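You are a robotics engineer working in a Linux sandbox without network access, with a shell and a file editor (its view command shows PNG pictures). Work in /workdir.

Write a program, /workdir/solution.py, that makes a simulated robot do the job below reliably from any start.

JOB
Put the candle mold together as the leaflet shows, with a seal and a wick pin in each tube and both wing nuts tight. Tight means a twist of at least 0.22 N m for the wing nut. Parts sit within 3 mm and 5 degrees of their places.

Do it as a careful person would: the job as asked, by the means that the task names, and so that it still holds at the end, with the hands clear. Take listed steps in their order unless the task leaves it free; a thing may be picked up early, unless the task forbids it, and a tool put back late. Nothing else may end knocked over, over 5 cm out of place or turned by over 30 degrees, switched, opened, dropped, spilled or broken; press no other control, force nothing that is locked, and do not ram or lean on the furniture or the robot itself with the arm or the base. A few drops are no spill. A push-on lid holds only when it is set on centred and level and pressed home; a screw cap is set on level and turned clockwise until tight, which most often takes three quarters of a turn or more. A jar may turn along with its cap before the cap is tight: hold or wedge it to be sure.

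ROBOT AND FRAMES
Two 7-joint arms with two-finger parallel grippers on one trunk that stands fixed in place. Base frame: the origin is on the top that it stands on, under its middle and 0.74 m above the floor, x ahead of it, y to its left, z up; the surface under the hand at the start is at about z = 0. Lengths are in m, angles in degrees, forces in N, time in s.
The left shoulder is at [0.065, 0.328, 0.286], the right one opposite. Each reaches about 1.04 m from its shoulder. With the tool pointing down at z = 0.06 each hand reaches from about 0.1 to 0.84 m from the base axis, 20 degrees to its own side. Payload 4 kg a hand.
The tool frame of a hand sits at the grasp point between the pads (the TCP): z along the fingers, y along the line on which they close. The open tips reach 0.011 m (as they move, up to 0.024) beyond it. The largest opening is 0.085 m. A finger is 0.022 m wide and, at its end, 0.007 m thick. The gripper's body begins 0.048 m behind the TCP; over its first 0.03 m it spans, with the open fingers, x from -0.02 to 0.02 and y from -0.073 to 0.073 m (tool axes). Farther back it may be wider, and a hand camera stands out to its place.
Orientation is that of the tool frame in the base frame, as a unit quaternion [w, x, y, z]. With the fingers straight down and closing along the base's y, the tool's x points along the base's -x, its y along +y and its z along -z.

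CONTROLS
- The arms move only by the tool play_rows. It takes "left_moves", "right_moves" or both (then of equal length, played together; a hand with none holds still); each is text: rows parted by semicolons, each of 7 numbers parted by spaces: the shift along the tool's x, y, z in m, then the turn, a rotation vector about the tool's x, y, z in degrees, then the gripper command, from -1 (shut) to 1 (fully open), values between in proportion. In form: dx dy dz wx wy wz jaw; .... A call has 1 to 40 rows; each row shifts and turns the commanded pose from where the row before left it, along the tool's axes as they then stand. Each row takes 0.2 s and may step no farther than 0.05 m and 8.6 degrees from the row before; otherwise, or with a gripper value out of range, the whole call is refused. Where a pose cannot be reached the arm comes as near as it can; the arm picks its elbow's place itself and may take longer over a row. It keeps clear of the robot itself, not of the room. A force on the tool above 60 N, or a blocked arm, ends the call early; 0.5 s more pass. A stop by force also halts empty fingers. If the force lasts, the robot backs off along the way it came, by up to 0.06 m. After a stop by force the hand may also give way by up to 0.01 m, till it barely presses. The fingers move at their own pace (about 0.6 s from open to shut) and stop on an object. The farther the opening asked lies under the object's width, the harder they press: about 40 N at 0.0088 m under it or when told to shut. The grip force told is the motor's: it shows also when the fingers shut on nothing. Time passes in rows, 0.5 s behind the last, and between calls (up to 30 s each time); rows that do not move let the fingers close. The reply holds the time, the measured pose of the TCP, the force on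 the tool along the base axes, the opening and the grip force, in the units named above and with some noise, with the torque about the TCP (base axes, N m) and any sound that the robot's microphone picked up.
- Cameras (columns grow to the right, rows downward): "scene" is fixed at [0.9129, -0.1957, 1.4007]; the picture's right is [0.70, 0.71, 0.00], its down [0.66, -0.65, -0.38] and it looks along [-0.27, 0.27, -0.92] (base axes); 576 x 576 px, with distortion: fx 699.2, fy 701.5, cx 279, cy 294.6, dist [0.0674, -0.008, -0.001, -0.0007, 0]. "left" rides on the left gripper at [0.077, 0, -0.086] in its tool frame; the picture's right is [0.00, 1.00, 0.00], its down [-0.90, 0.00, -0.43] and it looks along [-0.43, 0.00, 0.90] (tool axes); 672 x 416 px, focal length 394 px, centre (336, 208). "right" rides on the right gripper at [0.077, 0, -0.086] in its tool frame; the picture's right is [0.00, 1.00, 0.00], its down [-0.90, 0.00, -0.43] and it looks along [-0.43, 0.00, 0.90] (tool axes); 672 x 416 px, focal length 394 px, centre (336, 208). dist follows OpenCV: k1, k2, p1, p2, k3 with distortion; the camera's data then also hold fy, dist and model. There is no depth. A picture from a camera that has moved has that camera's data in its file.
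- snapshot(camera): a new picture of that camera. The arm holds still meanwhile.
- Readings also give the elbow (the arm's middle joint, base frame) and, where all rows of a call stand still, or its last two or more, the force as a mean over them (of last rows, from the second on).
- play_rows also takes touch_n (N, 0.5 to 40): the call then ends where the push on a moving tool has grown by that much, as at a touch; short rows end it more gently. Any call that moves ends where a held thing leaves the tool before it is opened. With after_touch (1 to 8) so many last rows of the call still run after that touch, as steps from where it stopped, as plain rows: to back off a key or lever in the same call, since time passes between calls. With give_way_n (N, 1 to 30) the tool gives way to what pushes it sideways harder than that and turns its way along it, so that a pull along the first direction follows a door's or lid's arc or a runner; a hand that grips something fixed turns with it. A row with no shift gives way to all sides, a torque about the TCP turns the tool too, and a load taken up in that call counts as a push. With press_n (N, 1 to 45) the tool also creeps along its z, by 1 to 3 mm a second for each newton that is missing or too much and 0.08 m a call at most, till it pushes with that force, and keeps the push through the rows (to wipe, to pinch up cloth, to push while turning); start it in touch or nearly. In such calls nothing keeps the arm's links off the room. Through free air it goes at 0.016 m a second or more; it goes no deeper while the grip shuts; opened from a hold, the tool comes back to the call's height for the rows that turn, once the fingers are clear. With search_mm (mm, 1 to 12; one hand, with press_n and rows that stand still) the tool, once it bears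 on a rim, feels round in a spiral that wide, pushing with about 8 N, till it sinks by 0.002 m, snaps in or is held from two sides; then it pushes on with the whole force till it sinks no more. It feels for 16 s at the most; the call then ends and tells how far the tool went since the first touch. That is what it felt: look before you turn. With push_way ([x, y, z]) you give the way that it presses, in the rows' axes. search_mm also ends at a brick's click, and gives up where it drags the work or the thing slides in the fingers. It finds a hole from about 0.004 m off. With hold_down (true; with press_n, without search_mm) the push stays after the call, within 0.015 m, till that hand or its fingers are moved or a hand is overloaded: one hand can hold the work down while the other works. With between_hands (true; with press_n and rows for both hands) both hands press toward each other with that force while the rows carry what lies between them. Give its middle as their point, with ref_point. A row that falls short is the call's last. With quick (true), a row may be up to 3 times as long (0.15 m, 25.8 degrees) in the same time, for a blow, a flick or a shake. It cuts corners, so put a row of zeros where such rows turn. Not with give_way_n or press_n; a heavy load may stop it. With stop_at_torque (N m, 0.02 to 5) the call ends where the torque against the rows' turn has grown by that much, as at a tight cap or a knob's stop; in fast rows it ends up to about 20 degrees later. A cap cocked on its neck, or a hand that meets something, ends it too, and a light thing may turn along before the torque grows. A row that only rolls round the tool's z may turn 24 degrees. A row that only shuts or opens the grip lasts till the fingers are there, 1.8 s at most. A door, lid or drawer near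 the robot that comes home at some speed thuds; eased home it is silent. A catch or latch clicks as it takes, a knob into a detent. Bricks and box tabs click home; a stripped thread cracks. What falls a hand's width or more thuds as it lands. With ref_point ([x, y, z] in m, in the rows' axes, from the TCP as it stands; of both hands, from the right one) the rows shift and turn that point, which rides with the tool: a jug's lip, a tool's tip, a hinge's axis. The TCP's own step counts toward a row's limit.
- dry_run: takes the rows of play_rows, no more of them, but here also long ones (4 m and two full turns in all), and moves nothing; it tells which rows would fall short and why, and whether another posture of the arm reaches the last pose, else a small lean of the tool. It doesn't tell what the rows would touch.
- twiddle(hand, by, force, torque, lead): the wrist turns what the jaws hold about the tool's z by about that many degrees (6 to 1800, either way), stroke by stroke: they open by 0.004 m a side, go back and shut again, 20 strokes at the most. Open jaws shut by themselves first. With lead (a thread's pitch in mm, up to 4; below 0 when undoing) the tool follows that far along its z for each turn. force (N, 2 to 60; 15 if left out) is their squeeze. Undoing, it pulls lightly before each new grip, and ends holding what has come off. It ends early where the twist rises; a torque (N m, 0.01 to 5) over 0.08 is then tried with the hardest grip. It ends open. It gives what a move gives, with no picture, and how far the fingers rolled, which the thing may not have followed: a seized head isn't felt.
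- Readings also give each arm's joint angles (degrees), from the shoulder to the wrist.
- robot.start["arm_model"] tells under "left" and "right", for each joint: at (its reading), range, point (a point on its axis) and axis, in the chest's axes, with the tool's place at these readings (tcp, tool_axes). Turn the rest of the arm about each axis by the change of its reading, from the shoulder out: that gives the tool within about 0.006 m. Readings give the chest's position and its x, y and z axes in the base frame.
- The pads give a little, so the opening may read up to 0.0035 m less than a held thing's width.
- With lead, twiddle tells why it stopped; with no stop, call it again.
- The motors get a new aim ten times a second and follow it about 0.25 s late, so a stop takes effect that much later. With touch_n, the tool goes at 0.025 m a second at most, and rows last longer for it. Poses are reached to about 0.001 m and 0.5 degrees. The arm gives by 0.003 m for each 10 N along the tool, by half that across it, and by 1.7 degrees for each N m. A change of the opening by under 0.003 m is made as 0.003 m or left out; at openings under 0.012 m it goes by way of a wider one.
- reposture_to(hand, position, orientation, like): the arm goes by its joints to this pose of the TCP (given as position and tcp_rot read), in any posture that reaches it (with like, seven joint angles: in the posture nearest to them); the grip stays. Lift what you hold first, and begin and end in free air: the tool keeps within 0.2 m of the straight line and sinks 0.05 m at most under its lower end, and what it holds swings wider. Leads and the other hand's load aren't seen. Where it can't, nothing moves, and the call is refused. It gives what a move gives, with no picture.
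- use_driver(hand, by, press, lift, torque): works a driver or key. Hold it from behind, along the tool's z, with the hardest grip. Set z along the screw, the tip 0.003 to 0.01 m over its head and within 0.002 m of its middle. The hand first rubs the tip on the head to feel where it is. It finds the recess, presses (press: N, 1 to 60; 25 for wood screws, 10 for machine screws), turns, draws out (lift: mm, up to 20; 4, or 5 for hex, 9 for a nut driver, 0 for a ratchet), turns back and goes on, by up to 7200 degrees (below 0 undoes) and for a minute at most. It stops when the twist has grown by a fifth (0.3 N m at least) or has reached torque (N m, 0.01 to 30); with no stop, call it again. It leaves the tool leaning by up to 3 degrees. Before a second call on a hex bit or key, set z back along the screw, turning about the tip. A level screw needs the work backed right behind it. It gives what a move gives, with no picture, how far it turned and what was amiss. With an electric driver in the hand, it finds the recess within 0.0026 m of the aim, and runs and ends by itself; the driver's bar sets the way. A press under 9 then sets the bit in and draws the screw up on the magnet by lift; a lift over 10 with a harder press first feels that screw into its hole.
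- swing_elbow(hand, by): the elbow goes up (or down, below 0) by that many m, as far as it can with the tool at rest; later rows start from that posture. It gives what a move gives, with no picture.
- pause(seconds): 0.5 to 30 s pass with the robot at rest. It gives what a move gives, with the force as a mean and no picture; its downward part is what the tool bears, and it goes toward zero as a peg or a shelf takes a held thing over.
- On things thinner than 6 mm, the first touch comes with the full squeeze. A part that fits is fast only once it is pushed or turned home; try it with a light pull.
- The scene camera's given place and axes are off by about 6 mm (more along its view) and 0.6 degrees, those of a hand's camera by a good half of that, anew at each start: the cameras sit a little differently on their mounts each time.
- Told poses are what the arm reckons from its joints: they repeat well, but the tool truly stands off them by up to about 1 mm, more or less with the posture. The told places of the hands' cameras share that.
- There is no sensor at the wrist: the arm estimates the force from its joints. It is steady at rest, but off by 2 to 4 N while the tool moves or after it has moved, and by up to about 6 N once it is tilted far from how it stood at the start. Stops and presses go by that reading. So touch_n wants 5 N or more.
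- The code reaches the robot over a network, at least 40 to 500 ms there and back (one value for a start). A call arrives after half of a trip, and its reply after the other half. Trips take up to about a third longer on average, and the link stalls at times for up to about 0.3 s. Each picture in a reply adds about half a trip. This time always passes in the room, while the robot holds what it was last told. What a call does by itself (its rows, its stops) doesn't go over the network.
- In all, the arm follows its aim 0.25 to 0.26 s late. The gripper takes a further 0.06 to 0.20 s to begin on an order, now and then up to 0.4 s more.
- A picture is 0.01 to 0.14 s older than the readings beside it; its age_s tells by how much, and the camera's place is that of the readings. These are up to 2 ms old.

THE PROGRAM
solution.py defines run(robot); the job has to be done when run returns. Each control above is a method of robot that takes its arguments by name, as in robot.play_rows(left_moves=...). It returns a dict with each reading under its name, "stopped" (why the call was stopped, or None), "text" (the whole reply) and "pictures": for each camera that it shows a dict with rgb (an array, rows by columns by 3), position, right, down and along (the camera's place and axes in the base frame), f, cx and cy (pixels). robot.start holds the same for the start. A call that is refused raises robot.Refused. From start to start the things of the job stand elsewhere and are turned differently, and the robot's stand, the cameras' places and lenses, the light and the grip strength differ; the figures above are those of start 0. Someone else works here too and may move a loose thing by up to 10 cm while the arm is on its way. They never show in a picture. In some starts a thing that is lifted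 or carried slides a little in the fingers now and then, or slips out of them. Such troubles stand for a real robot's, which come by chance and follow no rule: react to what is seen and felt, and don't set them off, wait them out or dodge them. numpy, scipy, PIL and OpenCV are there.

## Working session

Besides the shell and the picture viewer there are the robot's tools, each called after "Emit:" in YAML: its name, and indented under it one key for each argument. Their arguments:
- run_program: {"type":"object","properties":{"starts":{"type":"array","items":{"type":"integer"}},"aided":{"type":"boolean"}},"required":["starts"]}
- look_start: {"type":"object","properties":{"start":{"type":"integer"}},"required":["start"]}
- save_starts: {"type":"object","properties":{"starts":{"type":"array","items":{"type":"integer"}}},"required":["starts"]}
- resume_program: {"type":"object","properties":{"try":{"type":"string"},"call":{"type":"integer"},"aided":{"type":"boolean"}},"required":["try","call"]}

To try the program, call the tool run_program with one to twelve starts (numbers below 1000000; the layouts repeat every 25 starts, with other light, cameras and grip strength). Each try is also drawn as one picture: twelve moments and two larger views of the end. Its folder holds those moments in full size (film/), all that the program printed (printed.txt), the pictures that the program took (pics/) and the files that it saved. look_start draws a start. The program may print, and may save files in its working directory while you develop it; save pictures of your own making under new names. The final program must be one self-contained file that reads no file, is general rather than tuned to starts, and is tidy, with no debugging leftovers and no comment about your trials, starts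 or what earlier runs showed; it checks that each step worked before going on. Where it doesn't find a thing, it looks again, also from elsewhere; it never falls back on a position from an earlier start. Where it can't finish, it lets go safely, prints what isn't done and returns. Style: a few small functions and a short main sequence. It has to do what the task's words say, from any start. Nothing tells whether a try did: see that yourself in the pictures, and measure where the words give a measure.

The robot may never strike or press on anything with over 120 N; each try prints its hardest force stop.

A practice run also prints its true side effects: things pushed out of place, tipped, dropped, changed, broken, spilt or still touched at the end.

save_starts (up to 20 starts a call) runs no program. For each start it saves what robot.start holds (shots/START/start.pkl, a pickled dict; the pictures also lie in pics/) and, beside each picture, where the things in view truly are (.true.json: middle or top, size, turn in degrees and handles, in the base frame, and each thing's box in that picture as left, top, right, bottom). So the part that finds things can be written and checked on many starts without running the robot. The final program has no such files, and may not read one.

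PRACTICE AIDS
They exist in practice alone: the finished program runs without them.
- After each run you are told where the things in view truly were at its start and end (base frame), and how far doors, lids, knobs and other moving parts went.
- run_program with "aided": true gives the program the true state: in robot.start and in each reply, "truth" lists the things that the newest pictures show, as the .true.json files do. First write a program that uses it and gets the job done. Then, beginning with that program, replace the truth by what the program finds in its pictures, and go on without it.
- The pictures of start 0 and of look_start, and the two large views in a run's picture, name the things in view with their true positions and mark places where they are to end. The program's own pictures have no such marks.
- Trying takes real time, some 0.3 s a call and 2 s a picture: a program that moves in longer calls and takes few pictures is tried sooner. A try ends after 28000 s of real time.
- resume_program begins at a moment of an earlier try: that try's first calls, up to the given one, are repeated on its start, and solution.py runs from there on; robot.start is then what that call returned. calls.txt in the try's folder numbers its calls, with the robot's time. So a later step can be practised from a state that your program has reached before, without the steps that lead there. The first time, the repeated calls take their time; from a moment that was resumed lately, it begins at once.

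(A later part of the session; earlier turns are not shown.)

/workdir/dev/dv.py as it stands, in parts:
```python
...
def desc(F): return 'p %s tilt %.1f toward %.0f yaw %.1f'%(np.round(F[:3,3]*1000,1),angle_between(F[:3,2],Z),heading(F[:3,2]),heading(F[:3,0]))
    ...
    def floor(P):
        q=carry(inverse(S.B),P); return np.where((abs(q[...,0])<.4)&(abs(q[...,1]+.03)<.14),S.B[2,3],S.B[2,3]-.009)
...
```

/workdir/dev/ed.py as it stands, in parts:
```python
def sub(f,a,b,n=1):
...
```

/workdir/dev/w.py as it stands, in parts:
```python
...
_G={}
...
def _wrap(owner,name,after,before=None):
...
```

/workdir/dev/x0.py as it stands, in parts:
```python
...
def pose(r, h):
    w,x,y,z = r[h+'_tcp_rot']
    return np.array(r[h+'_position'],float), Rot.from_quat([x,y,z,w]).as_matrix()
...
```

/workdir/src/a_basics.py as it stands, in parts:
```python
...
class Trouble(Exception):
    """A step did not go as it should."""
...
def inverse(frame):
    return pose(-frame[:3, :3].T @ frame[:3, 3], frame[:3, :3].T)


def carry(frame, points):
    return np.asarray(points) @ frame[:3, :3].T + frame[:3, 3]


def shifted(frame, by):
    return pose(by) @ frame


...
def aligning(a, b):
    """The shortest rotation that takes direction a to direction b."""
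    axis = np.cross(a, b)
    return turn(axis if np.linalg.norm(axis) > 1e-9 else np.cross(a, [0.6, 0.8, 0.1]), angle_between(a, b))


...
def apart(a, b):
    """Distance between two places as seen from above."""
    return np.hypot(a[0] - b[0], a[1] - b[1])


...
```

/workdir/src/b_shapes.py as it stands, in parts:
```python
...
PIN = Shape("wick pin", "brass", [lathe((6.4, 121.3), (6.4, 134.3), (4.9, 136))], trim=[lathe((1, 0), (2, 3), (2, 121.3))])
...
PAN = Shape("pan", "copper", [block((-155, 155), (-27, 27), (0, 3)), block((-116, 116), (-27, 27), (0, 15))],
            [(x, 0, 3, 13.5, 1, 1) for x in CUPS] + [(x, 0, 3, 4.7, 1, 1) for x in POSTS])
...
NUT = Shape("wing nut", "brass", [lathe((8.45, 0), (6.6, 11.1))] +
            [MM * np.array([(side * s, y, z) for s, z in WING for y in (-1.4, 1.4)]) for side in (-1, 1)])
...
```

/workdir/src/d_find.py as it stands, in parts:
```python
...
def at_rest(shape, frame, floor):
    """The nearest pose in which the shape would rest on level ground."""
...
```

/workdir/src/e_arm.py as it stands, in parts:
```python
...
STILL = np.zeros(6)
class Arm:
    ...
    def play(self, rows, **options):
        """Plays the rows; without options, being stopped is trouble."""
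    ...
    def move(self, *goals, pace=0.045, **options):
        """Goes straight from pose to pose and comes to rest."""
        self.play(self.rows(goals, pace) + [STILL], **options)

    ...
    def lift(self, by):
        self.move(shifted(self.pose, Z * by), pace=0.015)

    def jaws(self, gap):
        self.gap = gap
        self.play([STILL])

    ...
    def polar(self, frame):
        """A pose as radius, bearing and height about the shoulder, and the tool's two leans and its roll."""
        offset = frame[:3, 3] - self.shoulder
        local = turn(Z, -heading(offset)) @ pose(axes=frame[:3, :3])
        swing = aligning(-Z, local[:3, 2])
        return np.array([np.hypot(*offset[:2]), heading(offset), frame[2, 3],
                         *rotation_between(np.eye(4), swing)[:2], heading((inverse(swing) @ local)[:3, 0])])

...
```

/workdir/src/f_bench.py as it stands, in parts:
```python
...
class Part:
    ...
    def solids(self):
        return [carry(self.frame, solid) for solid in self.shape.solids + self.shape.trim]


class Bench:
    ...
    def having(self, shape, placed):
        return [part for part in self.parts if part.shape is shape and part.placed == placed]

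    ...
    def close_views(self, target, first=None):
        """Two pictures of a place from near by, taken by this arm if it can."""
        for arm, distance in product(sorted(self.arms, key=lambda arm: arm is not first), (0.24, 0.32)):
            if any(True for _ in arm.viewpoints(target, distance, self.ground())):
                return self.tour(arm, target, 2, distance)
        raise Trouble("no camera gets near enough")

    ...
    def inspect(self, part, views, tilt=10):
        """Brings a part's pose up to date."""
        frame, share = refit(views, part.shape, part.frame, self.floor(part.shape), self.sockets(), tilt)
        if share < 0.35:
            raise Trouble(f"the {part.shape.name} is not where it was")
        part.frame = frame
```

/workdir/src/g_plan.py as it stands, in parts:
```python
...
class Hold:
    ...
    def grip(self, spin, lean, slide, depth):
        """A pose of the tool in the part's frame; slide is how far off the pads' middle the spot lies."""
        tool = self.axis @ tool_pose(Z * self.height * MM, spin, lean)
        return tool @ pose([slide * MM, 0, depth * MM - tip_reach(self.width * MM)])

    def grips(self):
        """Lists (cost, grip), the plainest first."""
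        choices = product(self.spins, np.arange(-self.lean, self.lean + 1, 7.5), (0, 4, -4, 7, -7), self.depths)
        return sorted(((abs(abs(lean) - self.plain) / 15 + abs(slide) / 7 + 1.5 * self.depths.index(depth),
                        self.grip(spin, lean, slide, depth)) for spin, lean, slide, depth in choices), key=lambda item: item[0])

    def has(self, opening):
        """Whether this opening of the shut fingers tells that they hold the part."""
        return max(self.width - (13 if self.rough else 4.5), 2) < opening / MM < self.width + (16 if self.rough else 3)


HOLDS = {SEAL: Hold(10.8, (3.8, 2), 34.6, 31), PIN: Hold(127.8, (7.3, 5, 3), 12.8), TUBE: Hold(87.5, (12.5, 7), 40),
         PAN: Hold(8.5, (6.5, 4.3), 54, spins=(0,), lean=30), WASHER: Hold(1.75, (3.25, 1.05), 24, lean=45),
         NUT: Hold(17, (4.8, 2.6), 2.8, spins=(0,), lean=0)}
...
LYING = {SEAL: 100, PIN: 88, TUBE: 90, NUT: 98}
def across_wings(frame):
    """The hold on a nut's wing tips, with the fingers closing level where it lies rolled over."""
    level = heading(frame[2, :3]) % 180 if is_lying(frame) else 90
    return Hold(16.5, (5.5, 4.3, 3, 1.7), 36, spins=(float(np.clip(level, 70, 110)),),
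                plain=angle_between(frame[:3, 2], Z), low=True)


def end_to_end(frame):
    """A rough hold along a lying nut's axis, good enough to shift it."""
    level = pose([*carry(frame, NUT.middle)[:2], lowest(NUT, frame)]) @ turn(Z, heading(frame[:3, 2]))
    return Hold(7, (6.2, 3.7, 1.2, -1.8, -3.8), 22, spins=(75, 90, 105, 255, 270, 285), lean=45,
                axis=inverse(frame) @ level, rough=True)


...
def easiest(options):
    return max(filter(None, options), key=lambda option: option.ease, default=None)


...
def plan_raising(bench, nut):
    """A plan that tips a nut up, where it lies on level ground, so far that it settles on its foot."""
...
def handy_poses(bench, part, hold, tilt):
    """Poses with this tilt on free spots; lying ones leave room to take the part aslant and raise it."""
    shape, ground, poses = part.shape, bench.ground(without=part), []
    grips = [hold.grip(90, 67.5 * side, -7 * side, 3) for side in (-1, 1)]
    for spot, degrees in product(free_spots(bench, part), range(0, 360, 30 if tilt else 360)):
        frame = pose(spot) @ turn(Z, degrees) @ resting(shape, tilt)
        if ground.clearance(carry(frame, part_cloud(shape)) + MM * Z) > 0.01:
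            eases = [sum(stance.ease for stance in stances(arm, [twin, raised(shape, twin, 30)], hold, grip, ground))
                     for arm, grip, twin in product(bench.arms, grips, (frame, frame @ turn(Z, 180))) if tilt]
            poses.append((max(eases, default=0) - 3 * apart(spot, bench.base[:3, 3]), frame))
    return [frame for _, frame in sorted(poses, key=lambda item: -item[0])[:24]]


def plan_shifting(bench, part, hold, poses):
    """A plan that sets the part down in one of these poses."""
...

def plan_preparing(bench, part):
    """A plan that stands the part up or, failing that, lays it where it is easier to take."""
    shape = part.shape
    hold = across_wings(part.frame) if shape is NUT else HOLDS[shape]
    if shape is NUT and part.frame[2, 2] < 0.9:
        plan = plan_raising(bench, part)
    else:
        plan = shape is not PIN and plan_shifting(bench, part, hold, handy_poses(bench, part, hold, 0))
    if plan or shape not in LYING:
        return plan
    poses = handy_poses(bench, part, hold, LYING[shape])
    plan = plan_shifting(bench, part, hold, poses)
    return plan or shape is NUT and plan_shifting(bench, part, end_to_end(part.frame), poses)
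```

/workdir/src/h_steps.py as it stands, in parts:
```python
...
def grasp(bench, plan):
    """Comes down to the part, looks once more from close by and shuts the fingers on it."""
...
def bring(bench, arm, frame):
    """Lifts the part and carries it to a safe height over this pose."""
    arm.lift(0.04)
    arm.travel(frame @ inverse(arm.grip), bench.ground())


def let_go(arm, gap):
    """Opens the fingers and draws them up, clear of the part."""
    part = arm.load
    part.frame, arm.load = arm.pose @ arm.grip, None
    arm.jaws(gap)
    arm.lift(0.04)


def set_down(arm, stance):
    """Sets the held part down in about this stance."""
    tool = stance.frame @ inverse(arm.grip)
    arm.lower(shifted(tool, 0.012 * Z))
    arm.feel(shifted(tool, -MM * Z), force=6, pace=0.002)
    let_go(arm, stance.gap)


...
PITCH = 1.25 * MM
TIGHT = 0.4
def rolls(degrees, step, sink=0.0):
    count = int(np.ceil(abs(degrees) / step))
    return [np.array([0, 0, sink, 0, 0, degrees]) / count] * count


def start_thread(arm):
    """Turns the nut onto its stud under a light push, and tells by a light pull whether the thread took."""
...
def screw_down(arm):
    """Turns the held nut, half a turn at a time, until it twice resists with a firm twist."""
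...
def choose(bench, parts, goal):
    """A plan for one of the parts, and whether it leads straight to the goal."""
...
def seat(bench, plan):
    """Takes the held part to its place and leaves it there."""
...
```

```bash
cd /workdir && cat src/h_steps.py; cat dev/mk.sh dev/w.py dev/s.sh dev/ed.py
```

```text
# ---------------------------------------------------------------- handling a part

@dataclass(frozen=True)
class Way:
    """How a part goes in (mm over its place): where to look, where it meets its guide, where it counts as in."""
    look: float
    guide: float
    home: float


WAYS = {SEAL: Way(28, 5, 3.8), PIN: Way(32, 17.5, 4), TUBE: Way(36, 14.5, 4), PAN: Way(39, 16, 4),
        WASHER: Way(34, 12.5, 7), NUT: Way(28, 8.5, 11)}
PROBES = MM * np.array([(0, 0, 0), (0, 0, 0), (2, 0, 0), (-2, 0, 0), (0, 2, 0), (0, -2, 0), (4, 0, 0), (-4, 0, 0)])


def grasp(bench, plan):
    """Comes down to the part, looks once more from close by and shuts the fingers on it."""
    arm, part = plan.arm, plan.part
    bench.use(arm)
    part.frame, arm.gap = plan.start.frame, plan.start.gap
    arm.travel(shifted(part.frame @ plan.grip, 0.035 * Z), bench.ground())
    arm.lower(shifted(part.frame @ plan.grip, 0.035 * Z))
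    if not part.placed:
        bench.inspect(part, [arm.look()], tilt=3)
    tool = part.frame @ plan.grip
    arm.move(shifted(tool, 0.03 * Z))
    arm.lower(tool)
    if plan.hold.low:
        stretch = tip_reach(plan.hold.width * MM) - tip_reach(arm.opening)
        arm.feel(shifted(tool, -Z * (stretch + 5 * MM)), force=6, pace=0.001)
        arm.lift(stretch)
    arm.jaws(plan.hold.squeeze * MM)
    if not plan.hold.has(arm.opening):
        raise Trouble(f"the fingers did not get hold of the {part.shape.name}")
    arm.load, arm.grip, arm.plan = part, inverse(arm.pose) @ part.frame, plan


def check_load(arm):
    """Measures how the part sits in the fingers; returns the picture, with the part hidden."""
    view, shape = arm.look(), arm.load.shape
    guess = arm.pose @ arm.grip
    frame, share = first_good([locate([view], shape, guess, (1.5, 0.7, 1.5), (0.3, 0.3, 0.3), 6, arm.pose),
                               locate([view], shape, guess, (4, 0.7, 5), (0.3, 6, 0.3), 16, arm.pose)])
    if share < 0.35:
        raise Trouble(f"the {shape.name} is not in the fingers as it was")
    arm.grip = inverse(arm.pose) @ frame
    view.hide(shape.solids + shape.trim, frame)
    return view


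def bring(bench, arm, frame):
    """Lifts the part and carries it to a safe height over this pose."""
    arm.lift(0.04)
    arm.travel(frame @ inverse(arm.grip), bench.ground())


def let_go(arm, gap):
    """Opens the fingers and draws them up, clear of the part."""
    part = arm.load
    part.frame, arm.load = arm.pose @ arm.grip, None
    arm.jaws(gap)
    arm.lift(0.04)


def set_down(arm, stance):
    """Sets the held part down in about this stance."""
    tool = stance.frame @ inverse(arm.grip)
    arm.lower(shifted(tool, 0.012 * Z))
    arm.feel(shifted(tool, -MM * Z), force=6, pace=0.002)
    let_go(arm, stance.gap)


def offset_of_mold(bench, view, shape, goal):
    """How far the place for a part lies from where it was thought, by a landmark in the picture."""
    if shape is PAN:
        return np.zeros(3)
    if shape is PIN:
        mark, frame = SEAL, pose(goal[:3, 3])
    elif shape in (WASHER, NUT):
        mark, frame = STUD, pose([*goal[:2, 3], bench.base[2, 3] + 0.116])
    else:
        mark, frame = BASE, bench.base
    found, share = locate([view], mark, frame, (1.5, 1.5, 0), 0, 5)
    return (found - frame)[:3, 3] * (share > 0.4)


def insert(bench, arm, goal):
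    """Lowers the held part into its place; where it catches, it looks again and tries a little aside."""
    shape, way = arm.load.shape, WAYS[arm.load.shape]
    for probe in PROBES:
        arm.lower(shifted(goal @ inverse(arm.grip), way.look * MM * Z))
        offset = offset_of_mold(bench, check_load(arm), shape, goal)
        tool = shifted(goal @ inverse(arm.grip), offset + arm.pose[:3, :3] @ probe)
        arm.settle(shifted(tool, max(way.look - 14, way.guide + 5) * MM * Z))
        if arm.feel(shifted(tool, -2 * MM * Z), force=6, pace=0.0015) < (way.home + 2) * MM:
            return
        arm.move(shifted(tool, way.look * MM * Z), pace=0.01)
    raise Trouble(f"the {shape.name} does not go into its place")


def sits(views, part, goal):
    """Whether the pictures show the part in this place; if so, it counts as placed."""
    frame, share = fit_in_place(views, part.shape, goal)
    sideways, height = apart(frame[:3, 3], goal[:3, 3]), frame[2, 3] - goal[2, 3]
    if share > 0.45 and sideways < 3 * MM and abs(height) < WAYS[part.shape].home * MM:
        part.frame, part.placed = frame, True
        return True
    return False


def plan_touching(bench, part, hold):
    plan = best_plan(bench, part, hold)
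    if plan is None:
        raise Trouble(f"no hand gets at the {part.shape.name}")
    bench.use(plan.arm)
    return plan


def press_home(bench, seal):
    """Pushes a seal into its cup with the shut finger tips."""
    seal.frame = bench.place_of(seal)
    plan = plan_touching(bench, seal, FINGER_TIPS)
    arm, tool = plan.arm, plan.start.frame @ plan.grip
    arm.gap = 0.0
    arm.travel(tool, bench.ground())
    arm.lower(shifted(tool, 0.02 * Z))
    arm.move(shifted(tool, 0.012 * Z))
    for force in (25, 45):
        arm.feel(shifted(tool, -0.02 * Z), force=force, pace=0.0015)
        height = carry(arm.pose, hand_cloud(0.0))[:, 2].min() - seal.frame[2, 3] - SEAL.height
        arm.move(shifted(tool, 0.012 * Z))
        if height < 1.2 * MM:
            break
    arm.gap = 0.05
    arm.lift(0.04)
    if height > 1.2 * MM or not sits([arm.look()], seal, seal.frame):
        raise Trouble("the seal does not go home")


def straighten(bench, pin):
    """Pushes a leaning pin's head just past upright, which levers its foot to the middle of the seal."""
    upright = bench.place_of(pin)
    views = bench.close_views(carry(upright, Z * PIN.height))
    for _ in range(4):
        if not sits(views, pin, upright):
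            raise Trouble("the wick pin is not to be seen in its seal")
        lean = carry(pin.frame, Z * PIN.height) - carry(upright, Z * PIN.height)
        tools = [tool_pose(carry(upright, Z * (PIN.height + 0.017)), heading(lean) + side) for side in (-90, 90)]
        options = [(arm, tool) for arm in bench.arms for tool in sorted(tools, key=lambda tool: abs(arm.polar(tool)[5]))
                   if arm.reaches(tool)]
        if np.linalg.norm(lean) < 4.8 * MM or not options:
            return
        (arm, tool), play = options[0], 4 * MM
        bench.use(arm)
        arm.gap = HOLDS[PIN].width * MM + 2 * play
        arm.travel(shifted(tool, lean), bench.ground())
        arm.lower(shifted(tool, lean))
        arm.move(shifted(tool, -unit(lean) * (play + 3 * MM)), pace=0.002)
        arm.lift(0.035)
        views = [arm.look()]


# ---------------------------------------------------------------- the wing nuts

PITCH = 1.25 * MM
TIGHT = 0.4


def rolls(degrees, step, sink=0.0):
    count = int(np.ceil(abs(degrees) / step))
    return [np.array([0, 0, sink, 0, 0, degrees]) / count] * count


def start_thread(arm):
    """Turns the nut onto its stud under a light push, and tells by a light pull whether the thread took."""
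    start = arm.pose
    arm.play(rolls(270, 15) + [STILL], press_n=4)
    turned_on = pose([*start[:2, 3], arm.pose[2, 3]], arm.pose[:3, :3])
    rise = arm.feel(shifted(turned_on, 0.012 * Z), force=10, pace=0.001) + 0.012
    if not arm.stopped or rise > 4 * MM:
        return False
    arm.move(turned_on)
    return True


def screw_down(arm):
    """Turns the held nut, half a turn at a time, until it twice resists with a firm twist."""
    centre = arm.pose[:2, 3]
    for _ in range(24):
        if arm.polar(arm.pose)[5] < -45:
            arm.jaws(0.043)
            arm.play(rolls(-180, 23) + [STILL])
            arm.move(pose([*centre, arm.pose[2, 3]], (aligning(arm.pose[:3, 2], -Z) @ arm.pose)[:3, :3]))
            arm.jaws(0.0)
        if not HOLDS[NUT].has(arm.opening):
            raise Trouble("the fingers lost the wing nut")
        stroke = min(arm.polar(arm.pose)[5] + 115, 180)
        arm.play(rolls(stroke, 8, PITCH * stroke / 360) + [STILL], stop_at_torque=TIGHT)
        if arm.stopped:
            arm.play(rolls(30, 3) + [STILL], stop_at_torque=TIGHT)
            if arm.stopped and "torque" in arm.stopped:
                return
    raise Trouble("the wing nut does not get tight")


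def tighten(bench, nut):
    """Screws a nut tight and makes sure that it has come all the way down."""
    goal = bench.place_of(nut)
    if not sits(bench.close_views(nut.middle), nut, goal):
        raise Trouble("the wing nut is not to be seen on its stud")
    plan = plan_touching(bench, nut, HOLDS[NUT])
    grasp(bench, plan)
    screw_down(plan.arm)
    let_go(plan.arm, plan.end.gap)
    if not sits(bench.close_views(nut.middle), nut, goal) or nut.frame[2, 3] > goal[2, 3] + 3 * MM:
        raise Trouble("the wing nut is not down on its washer")


# ---------------------------------------------------------------- the job

def choose(bench, parts, goal):
    """A plan for one of the parts, and whether it leads straight to the goal."""
    plan = easiest(plan_seating(bench, part, goal) for part in parts)
    if plan:
        return plan, True
    plan = easiest(plan_preparing(bench, part) for part in parts)
    if plan:
        return plan, False
    raise Trouble("no loose part of this kind is in sight and within reach")


def take(bench, shape, goal):
    """Takes a part so that it can go to the goal, after setting it down in a better pose where need be."""
    for _ in range(5):
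        plan, _ = choose(bench, bench.having(shape, placed=False), goal)
        part = plan.part
        bench.inspect(part, bench.close_views(carry(part.frame, shape.solids[0].mean(axis=0)), plan.arm))
        plan, direct = choose(bench, [part], goal)
        grasp(bench, plan)
        if direct:
            return plan
        if shape is NUT and apart(part.middle, carry(plan.end.frame, NUT.middle)) < 0.015:
            plan.arm.lift(0.015)
            plan.arm.move(shifted(plan.end.frame @ inverse(plan.arm.grip), 0.015 * Z))
        else:
            bring(bench, plan.arm, plan.end.frame)
        set_down(plan.arm, plan.end)
        part.frame = at_rest(shape, part.frame, bench.floor(shape))
    raise Trouble(f"no {shape.name} lies so that it can be fitted")


def seat(bench, plan):
    """Takes the held part to its place and leaves it there."""
    arm, shape, goal = plan.arm, plan.part.shape, plan.end.frame
    if shape is NUT:
        goal = turned(goal, Z, 140 - arm.polar(goal @ plan.grip)[5], goal[:3, 3])
    for _ in range(4):
        bring(bench, arm, goal)
        check_load(arm)
        insert(bench, arm, goal)
        if shape is not NUT or start_thread(arm):
            return let_go(arm, plan.end.gap)
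    raise Trouble("the wing nut does not take the thread")


def install(bench, shape, goal):
    """Brings one part of this shape to a place in the mold; after trouble it first looks at everything anew."""
    top = carry(goal, Z * shape.height)
    if bench.in_doubt:
        part = Part(shape, goal)
        if sits(bench.close_views(top), part, goal):
            bench.parts.append(part)
        bench.survey()
        if part.placed:
            return
    plan = take(bench, shape, goal)
    seat(bench, plan)
    if not (sits([plan.arm.look()], plan.part, goal) or sits(bench.close_views(top), plan.part, goal)):
        raise Trouble(f"the {shape.name} is not in its place")


def back_off(bench):
    """Frees the hands after trouble: a loose part that is still held goes back where it came from."""
    for arm in bench.arms:
        with suppress(Trouble):
            arm.play([STILL])
            if arm.load and not arm.load.placed and arm.plan.hold.has(arm.opening):
                bring(bench, arm, arm.plan.start.frame)
                set_down(arm, arm.plan.start)
        arm.load = None
        with suppress(Trouble):
            arm.jaws(max(arm.gap, min(arm.opening + 0.01, OPEN)))
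            arm.lift(np.clip(bench.ground().rise(carry(arm.pose, arm.cloud())), 0, 0.04))
    bench.in_doubt = True


def persist(step, bench, *things):
    """Tries a step again and again, with free hands each time."""
    for tries_left in reversed(range(6)):
        try:
            return step(bench, *things)
        except (Trouble, bench.robot.Refused) as trouble:
            back_off(bench)
            if not tries_left:
                raise
            print(f"Trying again: {trouble}.")


def assemble(bench):
    """The leaflet's steps: each kind of part goes in, then its after-care follows."""
    after_care = {SEAL: [(press_home, SEAL)], TUBE: [(straighten, PIN)], NUT: [(tighten, NUT)] * 2 + [(straighten, PIN)]}
    for shape, places in PLACES.items():
        for place in places:
            persist(install, bench, shape, bench.base @ pose(place))
        for step, kind in after_care.get(shape, ()):
            for part in bench.having(kind, placed=True):
                persist(step, bench, part)


def run(robot):
    bench = Bench(robot)
    try:
        for arm in bench.arms:
            arm.unwind()
        bench.get_bearings()
        assemble(bench)
        print("The mold is together and both wing nuts are tight.")
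    except (Trouble, robot.Refused) as trouble:
        missing = [f"{count - len(bench.having(shape, placed=True))} x {shape.name}" for shape, count in KIT.items()]
        print(f"Not finished: {trouble}. Still to be fitted: {', '.join(missing)}.")
    if bench.base is not None:
        with suppress(Trouble, robot.Refused):
            bench.use(None)
#!/bin/bash
# mk.sh [run call]: dev build, optionally resuming from a saved state
cd /workdir
cat src/*.py dev/h.py dev/w.py > solution.py
if [ -n "$1" ]; then echo "STATE=($2,'$(base64 -w0 runs/$1/state_$2.pkl)')" >> solution.py; fi
python -m pyflakes solution.py 2>/dev/null | head; python -c "import ast;ast.parse(open('solution.py').read())"


# ================= dev instrumentation
_NAMES={SEAL:'rubber seal',PIN:'wick pin',TUBE:'mold tube',PAN:'pouring pan',WASHER:'fiber washer',NUT:'wing nut'}
_G={}
def _t(): r=_G['robot']; return '#%d %.0fs'%(r.n,r.last['time_s'])
def _true(shape,frame):
    tr=_G['robot'].truth
    tr=[u for u in (tr['things'] if isinstance(tr,dict) else tr or []) if u['name']==_NAMES.get(shape)]
    if not tr: return ''
    c=carry(frame,shape.middle); u=min(tr,key=lambda u:np.linalg.norm(c-u['centre']))
    return 'err %s tilt %.1f/%s'%(np.round((c-u['centre'])*1000,1),angle_between(frame[:3,2],Z),u['tilt'])
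def _wrap(owner,name,after,before=None):
    old=owner[name] if isinstance(owner,dict) else getattr(owner,name)
    def new(*a,**k):
        m=before(*a,**k) if before else None
        try: r=old(*a,**k)
        except Trouble as e:
            log(_t(),' '+name,'TROUBLE',e); raise
        txt=after(r,m,*a,**k)
        if txt is not None: log(_t(),' '+name,txt)
        return r
    owner.__setitem__(name,new) if isinstance(owner,dict) else setattr(owner,name,new)
def _plan(r,m,*a):
    p,direct=r; T=p.start.frame@p.grip; U=p.end.frame@p.grip
    c=carry(inverse(p.grip)@p.hold.axis,Z*p.hold.height*MM)
    return 's%.0f/d%.1f '%(c[0]/MM,(tip_reach(p.hold.width*MM)-c[2])/MM)+'%s %s %s e%.1f (%.1f/%.0f %.1f/%.0f) a%.0f lean %.0f>%.0f roll %.0f>%.0f at %s'%(p.part.shape.name,'direct' if direct else 'DOWN%d%s'%(angle_between(p.end.frame[:3,2],Z),'R'*p.hold.rough),p.arm.side[0],p.ease,p.start.ease,p.start.gap/MM-p.hold.width,p.end.ease,p.end.gap/MM-p.hold.width,angle_between(p.grip[:3,2],-Z),angle_between(T[:3,2],-Z),angle_between(U[:3,2],-Z),p.arm.polar(T)[5],p.arm.polar(U)[5],np.round(p.part.middle,3))
def _state(bench,*a):
    _G['bench']=bench; n=_G['robot'].n
    st=dict(k=_G.get('k',0),base=bench.base,leaflet=bench.leaflet,parts=[(p.shape.name,p.frame,p.placed) for p in bench.parts],arms=[{k:v for k,v in a.__dict__.items() if k not in('robot','load','plan')} for a in bench.arms])
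    _pickle.dump(st,open('state_%d.pkl'%n,'wb')); log(_t(),'=====',*[getattr(x,'name',x) for x in a])
def _rel(a,b): return 'd %s r %s'%(np.round((b-a)[:3,3]*1000,1),np.round(rotation_between(a,b),1))
def _instrument():
    g=globals()
    old=first_good
    def fg(fits): _G['fits']=[round(float(s),2) for _,s in fits]; return old(fits)
    g['first_good']=fg
    oldl=locate
    def lo(*a,**k): r=oldl(*a,**k); _G['share']=r[1]; return r
    g['locate']=lo
    oldp=persist
    def pe(step,bench,*things):
        _G['k']=_G.get('k',0)+1
        if _G['k']<_G.get('skip',0): return
        if UNTIL and _G['k']>UNTIL: raise Trouble('UNTIL')
        _state(bench,_G['k'],step.__name__,getattr(things[0],'shape',things[0])); return oldp(step,bench,*things)
    g['persist']=pe
    _wrap(g,'choose',_plan)
    _wrap(Bench,'inspect',lambda r,m,b,p,v,**k:'n%d %s %.2f moved %s %s'%(len(v),_G.get('fits'),_G['share'],_rel(m,p.frame),_true(p.shape,p.frame)),lambda b,p,*a,**k:p.frame.copy())
    _wrap(Bench,'recognise',lambda r,m,b,v:'%d views: '%len(v)+' '.join('%s %d'%(s.name,len(b.having(s,False))) for s in KIT))
    _wrap(Bench,'calibrate',lambda r,m,b,a,v,d:'%s n%d base %s corr %s'%(a.side,len(v),desc(b.base),_rel(np.eye(4),a.correction)))
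    _wrap(g,'grasp',lambda r,m,b,p:'width %.1f tool err %s'%(p.arm.opening*1000,_rel(p.part.frame@p.grip,p.arm.pose)))
    _wrap(g,'check_load',lambda r,m,a:'%s w %.1f grip %s %s'%(_G['fits'],a.opening*1000,'d %s r %s'%(np.round((a.grip-m)[:3,3]*1000,1),np.round(rotation_between(inverse(m),inverse(a.grip)),1)),_true(a.load.shape,a.pose@a.grip)),lambda a:a.grip.copy())
    _wrap(g,'offset_of_mold',lambda r,m,*a:'%s %.2f'%(np.round(r*1000,1),_G['share']))
    _wrap(Arm,'feel',lambda r,m,a,goal,**k:None if not k and not a.stopped and abs(r)<.0015 else '%s above %.1f xy %s F %s %s'%(k,r*1000,np.round((a.pose-goal)[:2,3]*1000,1),a.force,'touch' if a.stopped else ''))
    _wrap(Arm,'travel',lambda r,m,a,goal,gr:None if apart(a.pose[:3,3],goal[:3,3])<.004 and np.linalg.norm(rotation_between(a.pose,goal))<1.5 else 'SHORT %s %s'%(_rel(goal,a.pose),_G['robot'].last[a.side+'_joint angles']))
    _wrap(g,'fit_in_place',lambda r,m,v,shape,goal:'%s n%d %.2f d %s %s'%(shape.name,len(v),r[1],np.round((r[0]-goal)[:3,3]*1000,1),_true(shape,r[0])))
    _wrap(g,'start_thread',lambda r,m,a:str(r)+' '+desc(a.pose))
    _wrap(g,'screw_down',lambda r,m,a:desc(a.pose)+' T %s'%_G['robot'].last[a.side+'_torque'])
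    _wrap(g,'set_down',lambda *a:'')
    _wrap(g,'back_off',lambda *a:'')
    for name in ('insert','press_home','install','tighten','straighten'): _wrap(g,name,lambda *a:None)
_run=run
STATE=None; LIMIT=3; UNTIL=0
def run(robot):
    robot=_G['robot']=Spy(robot,STATE[0] if STATE else 0); _instrument()
    if STATE:
        import base64
        st=_pickle.loads(base64.b64decode(STATE[1]))
        def init(b,robot):
            b.robot=robot; b.base=st['base']; b.leaflet=st['leaflet']; b.parts=[Part({s.name:s for s in KIT}[n],f,p) for n,f,p in st['parts']]; b.arms=[]; b.in_doubt=False
            for d in st['arms']:
                a=Arm.__new__(Arm); a.__dict__.update(d); a.robot=robot; a.load=a.plan=None; a.angles=d.get('angles',[0]*7); b.arms.append(a)
        Bench.__init__=init; uw=Arm.unwind; Arm.unwind=lambda a:None; Bench.get_bearings=lambda b:setattr(Arm,'unwind',uw)
        _G['skip']=st.get('k',11)
    bo=back_off
    def limited(*a):
        _G['troubles']=_G.get('troubles',0)+1
        if _G['troubles']>LIMIT: raise RuntimeError('too many troubles')
        bo(*a)
    globals()['back_off']=limited
    try: _run(robot)
    except Exception: log(_tb.format_exc()); print('CRASH',_tb.format_exc()[-400:])
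    log(_t(),'END cpu %.0f'%_time.process_time())
    if 'bench' in _G: _state(_G['bench'],'end')
#!/bin/bash
# s.sh RUN [from] : compact dev log
sed -e 's/; the commanded pose.*//' -e 's/play_rows stopped: stopped in //' -e "s/{'force': \([0-9]*\), 'pace': [0-9.]*}/f\1/" -e 's/\[ */[/g' -e 's/ *\]/]/g' -e 's/  */ /g' -e 's/-\?0\.\([] ]\)/0\1/g' /workdir/runs/$1/dev.txt | grep -v "force on the tool changed" | awk '!($3=="choose" && seen[$4 $5 $6 $7 $8 $9]++)' | cut -c1-190
def sub(f,a,b,n=1):
    f={'a':'src/a_basics.py','b':'src/b_shapes.py','c':'src/c_vision.py','d':'src/d_find.py','e':'src/e_arm.py','f':'src/f_bench.py','g':'src/g_plan.py','h':'src/h_steps.py','w':'dev/w.py'}.get(f,f)
    s=open(f).read()
    if isinstance(a,tuple):
        i=s.index(a[0]); j=s.index(a[1],i) if a[1] else len(s); s=s[:i]+b+s[j:]
    else:
        assert s.count(a)>=1,(f,a); s=s.replace(a,b) if n==0 else s.replace(a,b,n)
    open(f,'w').write(s)
```

```bash
cd /workdir && cat dev/h.py tmp/p.py tmp/j.py tmp/v.py tmp/t.py; ls runs; ls runs/020_start0 | head -80; df -h . | tail -1
```

```text
# ================= dev harness
import pickle as _pickle, time as _time, traceback as _tb
np.set_printoptions(precision=4,suppress=True,linewidth=200)
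_LOG=open('dev.txt','w'); _print=print
def log(*a): _print(*a,file=_LOG,flush=True)
def desc(F): return 'p %s tilt %.1f>%.0f yaw %.1f'%(np.round(F[:3,3]*1000,1),angle_between(F[:3,2],Z),heading(F[:3,2]),heading(F[:3,0]))
def _strip(r):
    r=dict(r); r['pictures']={k:{a:b for a,b in p.items() if a!='rgb'} for k,p in r.get('pictures',{}).items()}; return r
class Spy:
    def __init__(s,robot,n=0):
        s._r=robot; s.start=robot.start; s.Refused=robot.Refused; s.n=n; s.f=open('log.pkl','wb'); s.last=robot.start; s.truth=robot.start.get('truth')
        _pickle.dump((n,'start',{},_strip(robot.start)),s.f)
    def __getattr__(s,name):
        def call(**k):
            s.n+=1
            try: r=getattr(s._r,name)(**k)
            except s.Refused as e:
                _pickle.dump((s.n,name,k,str(e)),s.f); log('   REFUSED',s.n,name,e); raise
            _pickle.dump((s.n,name,k,_strip(r)),s.f); s.f.flush()
            if 'time_s' in r and 'left_position' in r: s.last=r
            if r.get('truth'): s.truth=r['truth']
            if r.get('stopped'): log('   #%d %s stopped: %s'%(s.n,name,r['stopped']))
            return r
        return call
import sys,time; sys.path.insert(0,'dev')
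from dv import *
import types
from multiprocessing import Pool
def world(run):
    st,B,L,parts=pickle.load(open('tmp/world_%s.pkl'%run,'rb'))
    from PIL import Image
    b=sol.Bench(types.SimpleNamespace(start=st)); b.base=B; b.leaflet=L
    b.arms.sort(key=lambda arm: apart(arm.shoulder,b.base[:3,3]))
    b.parts=[sol.Part({s.name:s for s in KIT}[n],f) for n,f in parts]; return b
def show(p):
    T=p.start.frame@p.grip; U=p.end.frame@p.grip
    c=carry(inverse(p.grip)@p.hold.axis,Z*p.hold.height*MM)
    return 's%.0f/d%.1f '%(c[0]/MM,(tip_reach(p.hold.width*MM)-c[2])/MM)+'%s e%.1f (%.1f/%.0f %.1f/%.0f) a%.0f lean %.0f>%.0f'%(p.arm.side[0],p.ease,p.start.ease,p.start.gap/MM-p.hold.width,p.end.ease,p.end.gap/MM-p.hold.width,angle_between(p.grip[:3,2],-Z),angle_between(T[:3,2],-Z),angle_between(U[:3,2],-Z))
def one(run):
    b=world(run); out=run; t=time.time()
    for shape,places in PLACES.items():
        out+='\n  %-8s'%shape.name
        for place in places:
            for k in range(4):
                try: p,direct=sol.choose(b,b.having(shape,False),b.base@pose(place))
                except Trouble as e: out+=' | NONE(%d)'%len(b.having(shape,False)); break
                out+=' | '+('' if direct else 'DOWN%d%s '%(angle_between(p.end.frame[:3,2],Z),'R'*p.hold.rough))+(show(p) if p.ease<5 else p.arm.side[0])
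                p.part.frame=p.end.frame if direct else at_rest(shape,p.end.frame,b.floor(shape)); p.part.placed=direct
                if direct: break
    return out+'\n %.0fs'%(time.time()-t)
if __name__=='__main__':
  with Pool(2) as p:
    for t in p.map(one,sys.argv[1:] or SURVEYS): print(t)
import sys; sys.path.insert(0,'dev')
from dv import *
def rawlog(run):
    out=[]
    with open(f'/workdir/runs/{run}/log.pkl','rb') as f:
        while True:
            try: out.append(pickle.load(f))
            except Exception: return out
if __name__=='__main__':
    h=sys.argv[4] if len(sys.argv)>4 else 'left'
    for n,name,args,r in rawlog(sys.argv[1]):
        if int(sys.argv[2])<=n<=int(sys.argv[3]) and isinstance(r,dict) and 'left_position' in r: print(n,name[:5],r['time_s'],r[h+'_position'],r[h+'_joint angles'],'e',r[h+'_elbow'],'F',r[h+'_wrist_force'],'w',r[h+'_gripper_width'])
import sys; sys.path.insert(0,'dev')
from dv import *
log=readlog(sys.argv[1]); ims=[]
crop=os.environ.get('CROP')
for n,name,args,r in log:
    if name=='snapshot' and str(n) in sys.argv[2:]:
        im=r['pictures'][args['camera']]['rgb'].copy()
        if crop: im=cv2.resize(im[150:400,186:486],None,fx=1.5,fy=1.5,interpolation=cv2.INTER_CUBIC)
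        ims.append(label(im,str(n)))
grid(ims,3 if crop else 2)
import sys; sys.path.insert(0,'dev')
from dv import *
log=readlog(sys.argv[1]); name=sys.argv[2]
last=None
for n,nm,args,r in log:
    tr=r.get('truth') if isinstance(r,dict) else None
    T=[(tuple(t['centre']),t['tilt']) for t in (tr['things'] if isinstance(tr,dict) else tr or []) if t['name']==name and t['centre'][2]>float(sys.argv[3])]
    if T and sorted(T)!=last: print(n,r.get('time_s'),sorted(T)); last=sorted(T)
004_start0
005_start0
006_start0
007_start0
008_start0
009_start0
010_start0
011_start0
012_start0
013_start0
014_start0
015_start0
016_start25
016_start31
017_start0
017_start10
017_start13
017_start15
017_start16
017_start2
017_start23
017_start4
017_start5
017_start6
017_start7
017_start9
018_start0
018_start13
019_start0
019_start13
020_start0
021_start0
021_start13
021_start15
021_start16
021_start5
021_start9
calls.txt
dev.txt
film
film.png
log.pkl
pics
printed.txt
solution.py
state_212.pkl
state_238.pkl
state_260.pkl
state_282.pkl
state_302.pkl
state_324.pkl
state_346.pkl
state_350.pkl
state_359.pkl
state_368.pkl
state_377.pkl
state_399.pkl
state_428.pkl
state_449.pkl
state_637.pkl
/dev/vda        252G  2.0G   80G   3% /
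```

```bash
cd /workdir && cp -r src bak/src_2 && PYTHONPATH=dev python - <<'E'
from ed import sub
sub('g',"abs(slide) / 7 +","abs(slide) / 4.5 +")
sub('g',"range(0, 360, 30 if tilt else 360)","range(0, 360, 30 if tilt or shape in (PAN, NUT) else 360)")
sub('g',("def plan_preparing",None),'''def hold_for_shifting(part):
    return across_wings(part.frame) if part.shape is NUT else HOLDS[part.shape]


def plan_standing(bench, part):
    """A plan that stands the part up."""
    if part.shape is NUT and part.frame[2, 2] < 0.9:
        return plan_raising(bench, part)
    hold = hold_for_shifting(part)
    return None if part.shape is PIN else plan_shifting(bench, part, hold, handy_poses(bench, part, hold, 0))


def plan_laying(bench, part):
    """A plan that lays the part where it is easier to take."""
    if part.shape not in LYING:
        return None
    hold = hold_for_shifting(part)
    poses = handy_poses(bench, part, hold, LYING[part.shape])
    plan = plan_shifting(bench, part, hold, poses)
    return plan_shifting(bench, part, end_to_end(part.frame), poses) if plan is None and part.shape is NUT else plan
''')
sub('h',("def choose","def seat("),'''def choose(bench, parts, goal):
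    """A plan for one of the parts, and whether it leads straight to the goal."""
    for detour, planner in enumerate((partial(plan_seating, goal=goal), plan_standing, plan_laying)):
        plan = easiest(planner(bench, part) for part in parts)
        if plan:
            return plan, not detour
    raise Trouble("no loose part of this kind is in sight and within reach")


def take(bench, shape, goal):
    """Takes a part so that it can go to the goal, after setting it down in a better pose where need be."""
    plan, _ = choose(bench, bench.having(shape, placed=False), goal)
    part = plan.part
    for _ in range(5):
        bench.inspect(part, bench.close_views(carry(part.frame, shape.solids[0].mean(axis=0)), plan.arm))
        plan, direct = choose(bench, [part], goal)
        grasp(bench, plan)
        if direct:
            return plan
        if shape is NUT and apart(part.middle, carry(plan.end.frame, NUT.middle)) < 0.015:
            plan.arm.lift(0.015)
            plan.arm.move(shifted(plan.end.frame @ inverse(plan.arm.grip), 0.015 * Z))
        else:
            bring(bench, plan.arm, plan.end.frame)
        set_down(plan.arm, plan.end)
        part.frame = at_rest(shape, part.frame, bench.floor(shape))
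    raise Trouble(f"the {shape.name} does not come to lie so that it can be fitted")


''')
E
cat dev/dv.py | head -40; dev/mk.sh; time python tmp/p.py | grep -v "^  \(seal\|wick\)"
```

```text
import sys,pickle,json,os,glob
sys.path.insert(0,'/workdir/dev')
def load_src(*names):
    g={'__name__':'sol'}
    import types; m=types.ModuleType('sol'); sys.modules['sol']=m
    for f in sorted(glob.glob('/workdir/src/*.py')):
        if not names or os.path.basename(f)[0] in names: exec(compile(open(f).read(),f,'exec'),m.__dict__)
    return m
sol=load_src(*os.environ.get('SRC','').split()); globals().update({k:v for k,v in sol.__dict__.items() if not k.startswith('__')})
np.set_printoptions(precision=4,suppress=True,linewidth=160)
def toolpose(r,h):
    w,x,y,z=r[h+'_tcp_rot']; return pose(r[h+'_position'],Rotation.from_quat([x,y,z,w]).as_matrix())
def shots(run,corr=None):
    out=[]
    for t,h,r,p,tr in pickle.load(open(f'/workdir/runs/{run}/shots.pkl','rb')):
        v=View(p,correction=np.eye(4) if not corr else corr[h]); v.tag=t; v.h=h; v.r=r; v.truth=tr; v.tool=toolpose(r,h)
        v.hide(finger_solids(r[h+'_gripper_width']),v.tool); out.append(v)
    return out
def overlay(v,items,k=4,size=400,centre=None,mask=False):
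    if centre is None: centre=v.pixels(carry(items[0][1],items[0][0].solids[0].mean(0)))
    if np.isscalar(size): size=(size,size)
    o=np.array(size)/2-np.array(centre)*k
    rgb=v.rgb.clip(0,255).astype(np.uint8).copy()
    if mask: rgb[v.hidden>0,2]=160
    im=cv2.warpAffine(rgb,np.float32([[k,0,o[0]],[0,k,o[1]]]),tuple(size),flags=cv2.INTER_CUBIC)
    for sh,F in items:
        P,n,outer=contour(v,sh,F)
        for u in v.pixels(carry(F,P))*k+o:
            cv2.circle(im,(int(u[0]*16),int(u[1]*16)),12 if k>1.5 else 6,(0,255,255),-1,cv2.LINE_AA,4)
    return im
def grid(ims,cols,f='/workdir/tmp/o.png'):
    h=max(i.shape[0] for i in ims); w=max(i.shape[1] for i in ims); rows=(len(ims)+cols-1)//cols
    W=np.zeros((rows*h,cols*w,3),np.uint8)
    for k,i in enumerate(ims): W[k//cols*h:k//cols*h+i.shape[0],k%cols*w:k%cols*w+i.shape[1]]=i
    cv2.imwrite(f,W[...,::-1])
def label(im,t): cv2.putText(im,t,(3,14),0,.45,(255,255,0),1,cv2.LINE_AA); return im
def rect(v,F,a,b,ra,rb,k=10,g=2,lab=2):
    s=np.arange(ra[0],ra[1],1/k); t=np.arange(rb[0],rb[1],1/k)
    P=carry(F,MM*(s[None,:,None]*a+t[:,None,None]*b))
    im=cv2.remap(v.rgb.clip(0,255).astype(np.uint8),v.pixels(P).astype(np.float32),None,cv2.INTER_CUBIC); ov=im.copy()
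017_start0
  tube     | l | l | l | NONE(0)
  pan      | l
  washer   | s-4/d3.2 l e3.7 (3.0/16 1.6/16) a0 lean 0>0 | s-7/d3.3 l e0.7 (1.7/16 1.5/16) a15 lean 15>15
  wing nut | DOWN98 l | DOWN29 s-7/d3.0 l e-0.9 (2.9/16 2.8/16) a68 lean 31>38 | l | DOWN98 s0/d3.0 l e2.7 (2.7/16 3.1/16) a112 lean 1>15 | DOWN29 s-7/d3.0 l e-0.9 (2.9/16 2.8/16) a68 lean 31>38 | l
 14s
017_start2
  tube     | l | l | l | l
  pan      | l
  washer   | s0/d3.2 l e3.6 (2.0/16 1.6/16) a0 lean 0>0 | s-7/d3.3 l e0.0 (1.6/16 1.4/16) a22 lean 22>22
  wing nut | DOWN98 l | DOWN29 s4/d4.3 l e2.9 (3.3/16 2.5/16) a90 lean 8>60 | l | DOWN98R s-4/d3.7 l e2.8 (3.4/16 3.3/16) a102 lean 22>12 | DOWN29 s4/d3.0 l e-0.5 (3.0/16 1.8/16) a75 lean 23>45 | l
 13s
017_start4
  tube     | l | l | l | DOWN0 s0/d7.0 l e0.1 (3.2/16 2.5/16) a60 lean 33>60 | l
  pan      | l
  washer   | s0/d3.2 l e3.6 (2.0/16 1.6/16) a0 lean 0>0 | s-7/d3.3 l e-0.0 (1.6/16 1.4/16) a22 lean 22>22
  wing nut | DOWN98R s-0/d-1.8 l e0.9 (3.3/16 3.1/16) a117 lean 15>24 | DOWN29 s-7/d4.3 l e1.1 (3.0/16 2.7/16) a75 lean 23>45 | l | DOWN98R s0/d-3.8 l e0.4 (3.4/16 3.0/16) a88 lean 0>24 | DOWN29 s7/d4.3 l e0.3 (3.0/16 1.8/16) a75 lean 23>45 | l
 31s
017_start5
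  tube     | l | l | s0/d12.5 l e4.3 (3.4/16 2.4/16) a22 lean 22>22 | s-7/d12.5 l e0.7 (2.7/16 2.1/16) a38 lean 54>38
  pan      | l
  washer   | s0/d3.2 l e3.5 (2.0/16 1.6/16) a0 lean 0>0 | s0/d3.2 l e3.0 (1.9/16 1.6/16) a7 lean 7>7
  wing nut | DOWN98 s-0/d3.0 l e3.4 (3.3/16 3.3/16) a112 lean 2>15 | DOWN29 s7/d4.3 l e1.8 (3.2/16 2.6/16) a82 lean 16>53 | l | DOWN98 s-7/d3.0 r e-6.2 (1.1/16 2.2/16) a142 lean 45>44 | DOWN29 s-7/d4.3 r e-0.2 (3.2/16 2.6/16) a82 lean 16>53 | l
 24s
017_start6
  tube     | l | l | l | s0/d12.5 l e1.1 (0.9/16 2.2/16) a30 lean 56>30
  pan      | l
  washer   | s0/d3.2 l e3.6 (2.0/16 1.7/16) a0 lean 0>0 | s-7/d3.3 l e0.7 (1.7/16 1.6/16) a15 lean 15>15
  wing nut | DOWN98R l | DOWN29 s-7/d3.0 l e-0.8 (3.0/16 2.8/16) a68 lean 31>38 | l | DOWN98 s0/d3.0 l e3.7 (3.6/16 3.3/16) a112 lean 1>14 | DOWN29 s4/d4.3 l e2.9 (3.4/16 2.5/16) a90 lean 8>60 | l
 15s
017_start7
  tube     | l | l | l | s0/d12.5 l e3.7 (2.7/16 2.5/16) a22 lean 22>23
  pan      | l
  washer   | s0/d3.2 l e3.5 (2.0/16 1.6/16) a0 lean 0>0 | s-7/d3.3 l e0.7 (1.7/16 1.6/16) a15 lean 15>15
  wing nut | DOWN98R s0/d3.7 l e2.4 (3.4/16 2.0/16) a94 lean 22>23 | DOWN29 s7/d3.0 l e-0.7 (3.0/16 2.9/16) a68 lean 31>38 | l | DOWN98R s7/d3.7 l e2.1 (3.0/16 3.2/16) a90 lean 15>19 | DOWN29 s-7/d3.0 l e-0.8 (2.9/16 2.8/16) a68 lean 31>38 | l
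 21s
017_start9
  tube     | l | l | l | l
  pan      | l
  washer   | s0/d3.2 l e3.7 (2.0/16 1.7/16) a0 lean 0>0 | s0/d3.2 r e1.9 (2.0/16 1.9/16) a0 lean 0>0
  wing nut | DOWN98 s4/d3.0 l e2.7 (3.7/16 2.9/16) a120 lean 1>22 | DOWN29 s-7/d3.0 l e-0.8 (3.0/16 2.9/16) a68 lean 31>38 | l | DOWN98 s0/d3.0 l e1.8 (1.7/16 3.3/16) a112 lean 2>15 | DOWN29 s7/d4.3 l e1.8 (3.2/16 2.6/16) a82 lean 16>53 | l
 16s
017_start10
  tube     | l | l | l | l
  pan      | r
  washer   | s0/d3.2 l e3.6 (2.0/16 1.6/16) a0 lean 0>0 | s0/d3.2 l e3.6 (2.0/16 1.7/16) a0 lean 0>0
  wing nut | DOWN98R l | DOWN29 s4/d4.3 l e2.7 (3.3/16 2.4/16) a90 lean 8>60 | l | DOWN98 s-7/d1.7 l e-0.6 (3.3/16 3.2/16) a98 lean 16>0 | DOWN29 s7/d4.3 l e1.3 (3.1/16 2.7/16) a75 lean 23>45 | l
 13s
017_start13
  tube     | l | l | l | l
  pan      | l
  washer   | s0/d3.2 l e3.5 (2.0/16 1.6/16) a0 lean 0>0 | s0/d3.2 l e2.9 (1.9/16 1.6/16) a7 lean 7>7
  wing nut | DOWN29 s-7/d4.3 l e1.0 (3.0/16 2.6/16) a75 lean 23>45 | l | DOWN98 s0/d3.0 l e3.9 (3.6/16 3.3/16) a112 lean 0>15 | DOWN29 s7/d3.0 l e-0.7 (3.0/16 2.9/16) a68 lean 31>38 | l
 9s
017_start15
  tube     | l | l | l | NONE(0)
  pan      | l
  washer   | s0/d3.2 l e3.6 (2.0/16 1.6/16) a0 lean 0>0 | s0/d3.2 l e3.7 (2.0/16 1.7/16) a0 lean 0>0
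  wing nut | DOWN98 l | DOWN29 s7/d4.3 l e1.8 (3.2/16 2.6/16) a82 lean 16>53 | l | DOWN98 s-7/d5.5 l e3.7 (2.8/16 3.1/16) a90 lean 9>8 | DOWN29 s7/d4.3 l e1.8 (3.2/16 2.6/16) a82 lean 16>53 | l
 13s
017_start16
  tube     | l | l | l | s0/d12.5 r e4.8 (3.8/16 3.0/16) a0 lean 0>0
  pan      | l
  washer   | s0/d3.2 l e3.7 (2.0/16 1.7/16) a0 lean 0>0 | s0/d3.2 r e2.3 (2.4/16 1.9/16) a0 lean 0>0
  wing nut | DOWN98 s4/d5.5 r e2.9 (2.8/16 3.2/16) a98 lean 2>1 | DOWN29 s4/d4.3 l e2.9 (3.4/16 2.5/16) a90 lean 8>60 | l | DOWN98 s0/d1.7 l e2.2 (3.7/16 3.0/16) a98 lean 0>11 | DOWN29 s4/d4.3 l e2.9 (3.4/16 2.5/16) a90 lean 8>60 | l
 16s
017_start23
  tube     | l | l | l | l
  pan      | s0/d6.5 r e4.5 (2.7/16 3.8/16) a0 lean 17>0
  washer   | s0/d3.2 l e3.6 (2.0/16 1.6/16) a0 lean 0>0 | s-0/d1.0 l e0.7 (1.7/16 1.5/16) a15 lean 15>15
  wing nut | DOWN98R s-0/d-3.8 l e0.7 (3.5/16 3.2/16) a93 lean 0>18 | DOWN29 s7/d4.3 l e1.1 (3.0/16 2.6/16) a75 lean 23>45 | l | NONE(1)
 15s
real	1m55.571s
user	3m19.178s
sys	0m0.591s
```

```bash
cd /workdir && PYTHONPATH=dev python - <<'E'
from ed import sub
sub('g',"hold.grip(90, 67.5 * side, -7 * side, 3)","hold.grip(90, 82.5 * side, -7 * side, 3)")
sub('h',("def screw_down","def tighten"),'''def stroke(arm, centre, most=180):
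    """Turns the nut on as far as the wrist goes, after a new grip where need be; returns the degrees asked for."""
    if arm.polar(arm.pose)[5] < -45:
        arm.jaws(0.043)
        arm.play(rolls(-180, 23) + [STILL])
        arm.move(pose([*centre, arm.pose[2, 3]], (aligning(arm.pose[:3, 2], -Z) @ arm.pose)[:3, :3]))
        arm.jaws(0.0)
    if not HOLDS[NUT].has(arm.opening):
        raise Trouble("the fingers lost the wing nut")
    degrees = min(arm.polar(arm.pose)[5] + 115, 180, most)
    arm.play(rolls(degrees, 8, PITCH * degrees / 360) + [STILL], stop_at_torque=TIGHT)
    return degrees


def run_down(arm):
    """Turns a started nut down until it nearly meets its washer."""
    centre, left = arm.pose[:2, 3], 5 * 360
    while left > 5:
        left -= stroke(arm, centre, left)
        if arm.stopped:
            break


def screw_tight(arm):
    """Turns the held nut until it twice resists with a firm twist."""
    centre = arm.pose[:2, 3]
    for _ in range(24):
        stroke(arm, centre)
        if arm.stopped:
            arm.play(rolls(30, 3) + [STILL], stop_at_torque=TIGHT)
            if arm.stopped and "torque" in arm.stopped:
                return
    raise Trouble("the wing nut does not get tight")


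''')
sub('h',"screw_down(plan.arm)","screw_tight(plan.arm)")
sub('h','''        if shape is not NUT or start_thread(arm):
            return let_go(arm, plan.end.gap)
    raise Trouble("the wing nut does not take the thread")
''','''        if shape is not NUT or start_thread(arm):
            break
    else:
        raise Trouble("the wing nut does not take the thread")
    if shape is NUT:
        run_down(arm)
    let_go(arm, plan.end.gap)
''')
sub('w',"""    _wrap(g,'screw_down',lambda r,m,a:desc(a.pose)+' T %s'%_G['robot'].last[a.side+'_torque'])""","""    for name in ('stroke','screw_tight'): _wrap(g,name,lambda r,m,a,*x:'%s '%(r and round(r))+desc(a.pose)+' w %.1f F %s T %s'%(a.opening*1000,a.force,_G['robot'].last[a.side+'_torque']))""")
E
dev/mk.sh 020_start0 449
```

```text
(no output)
```

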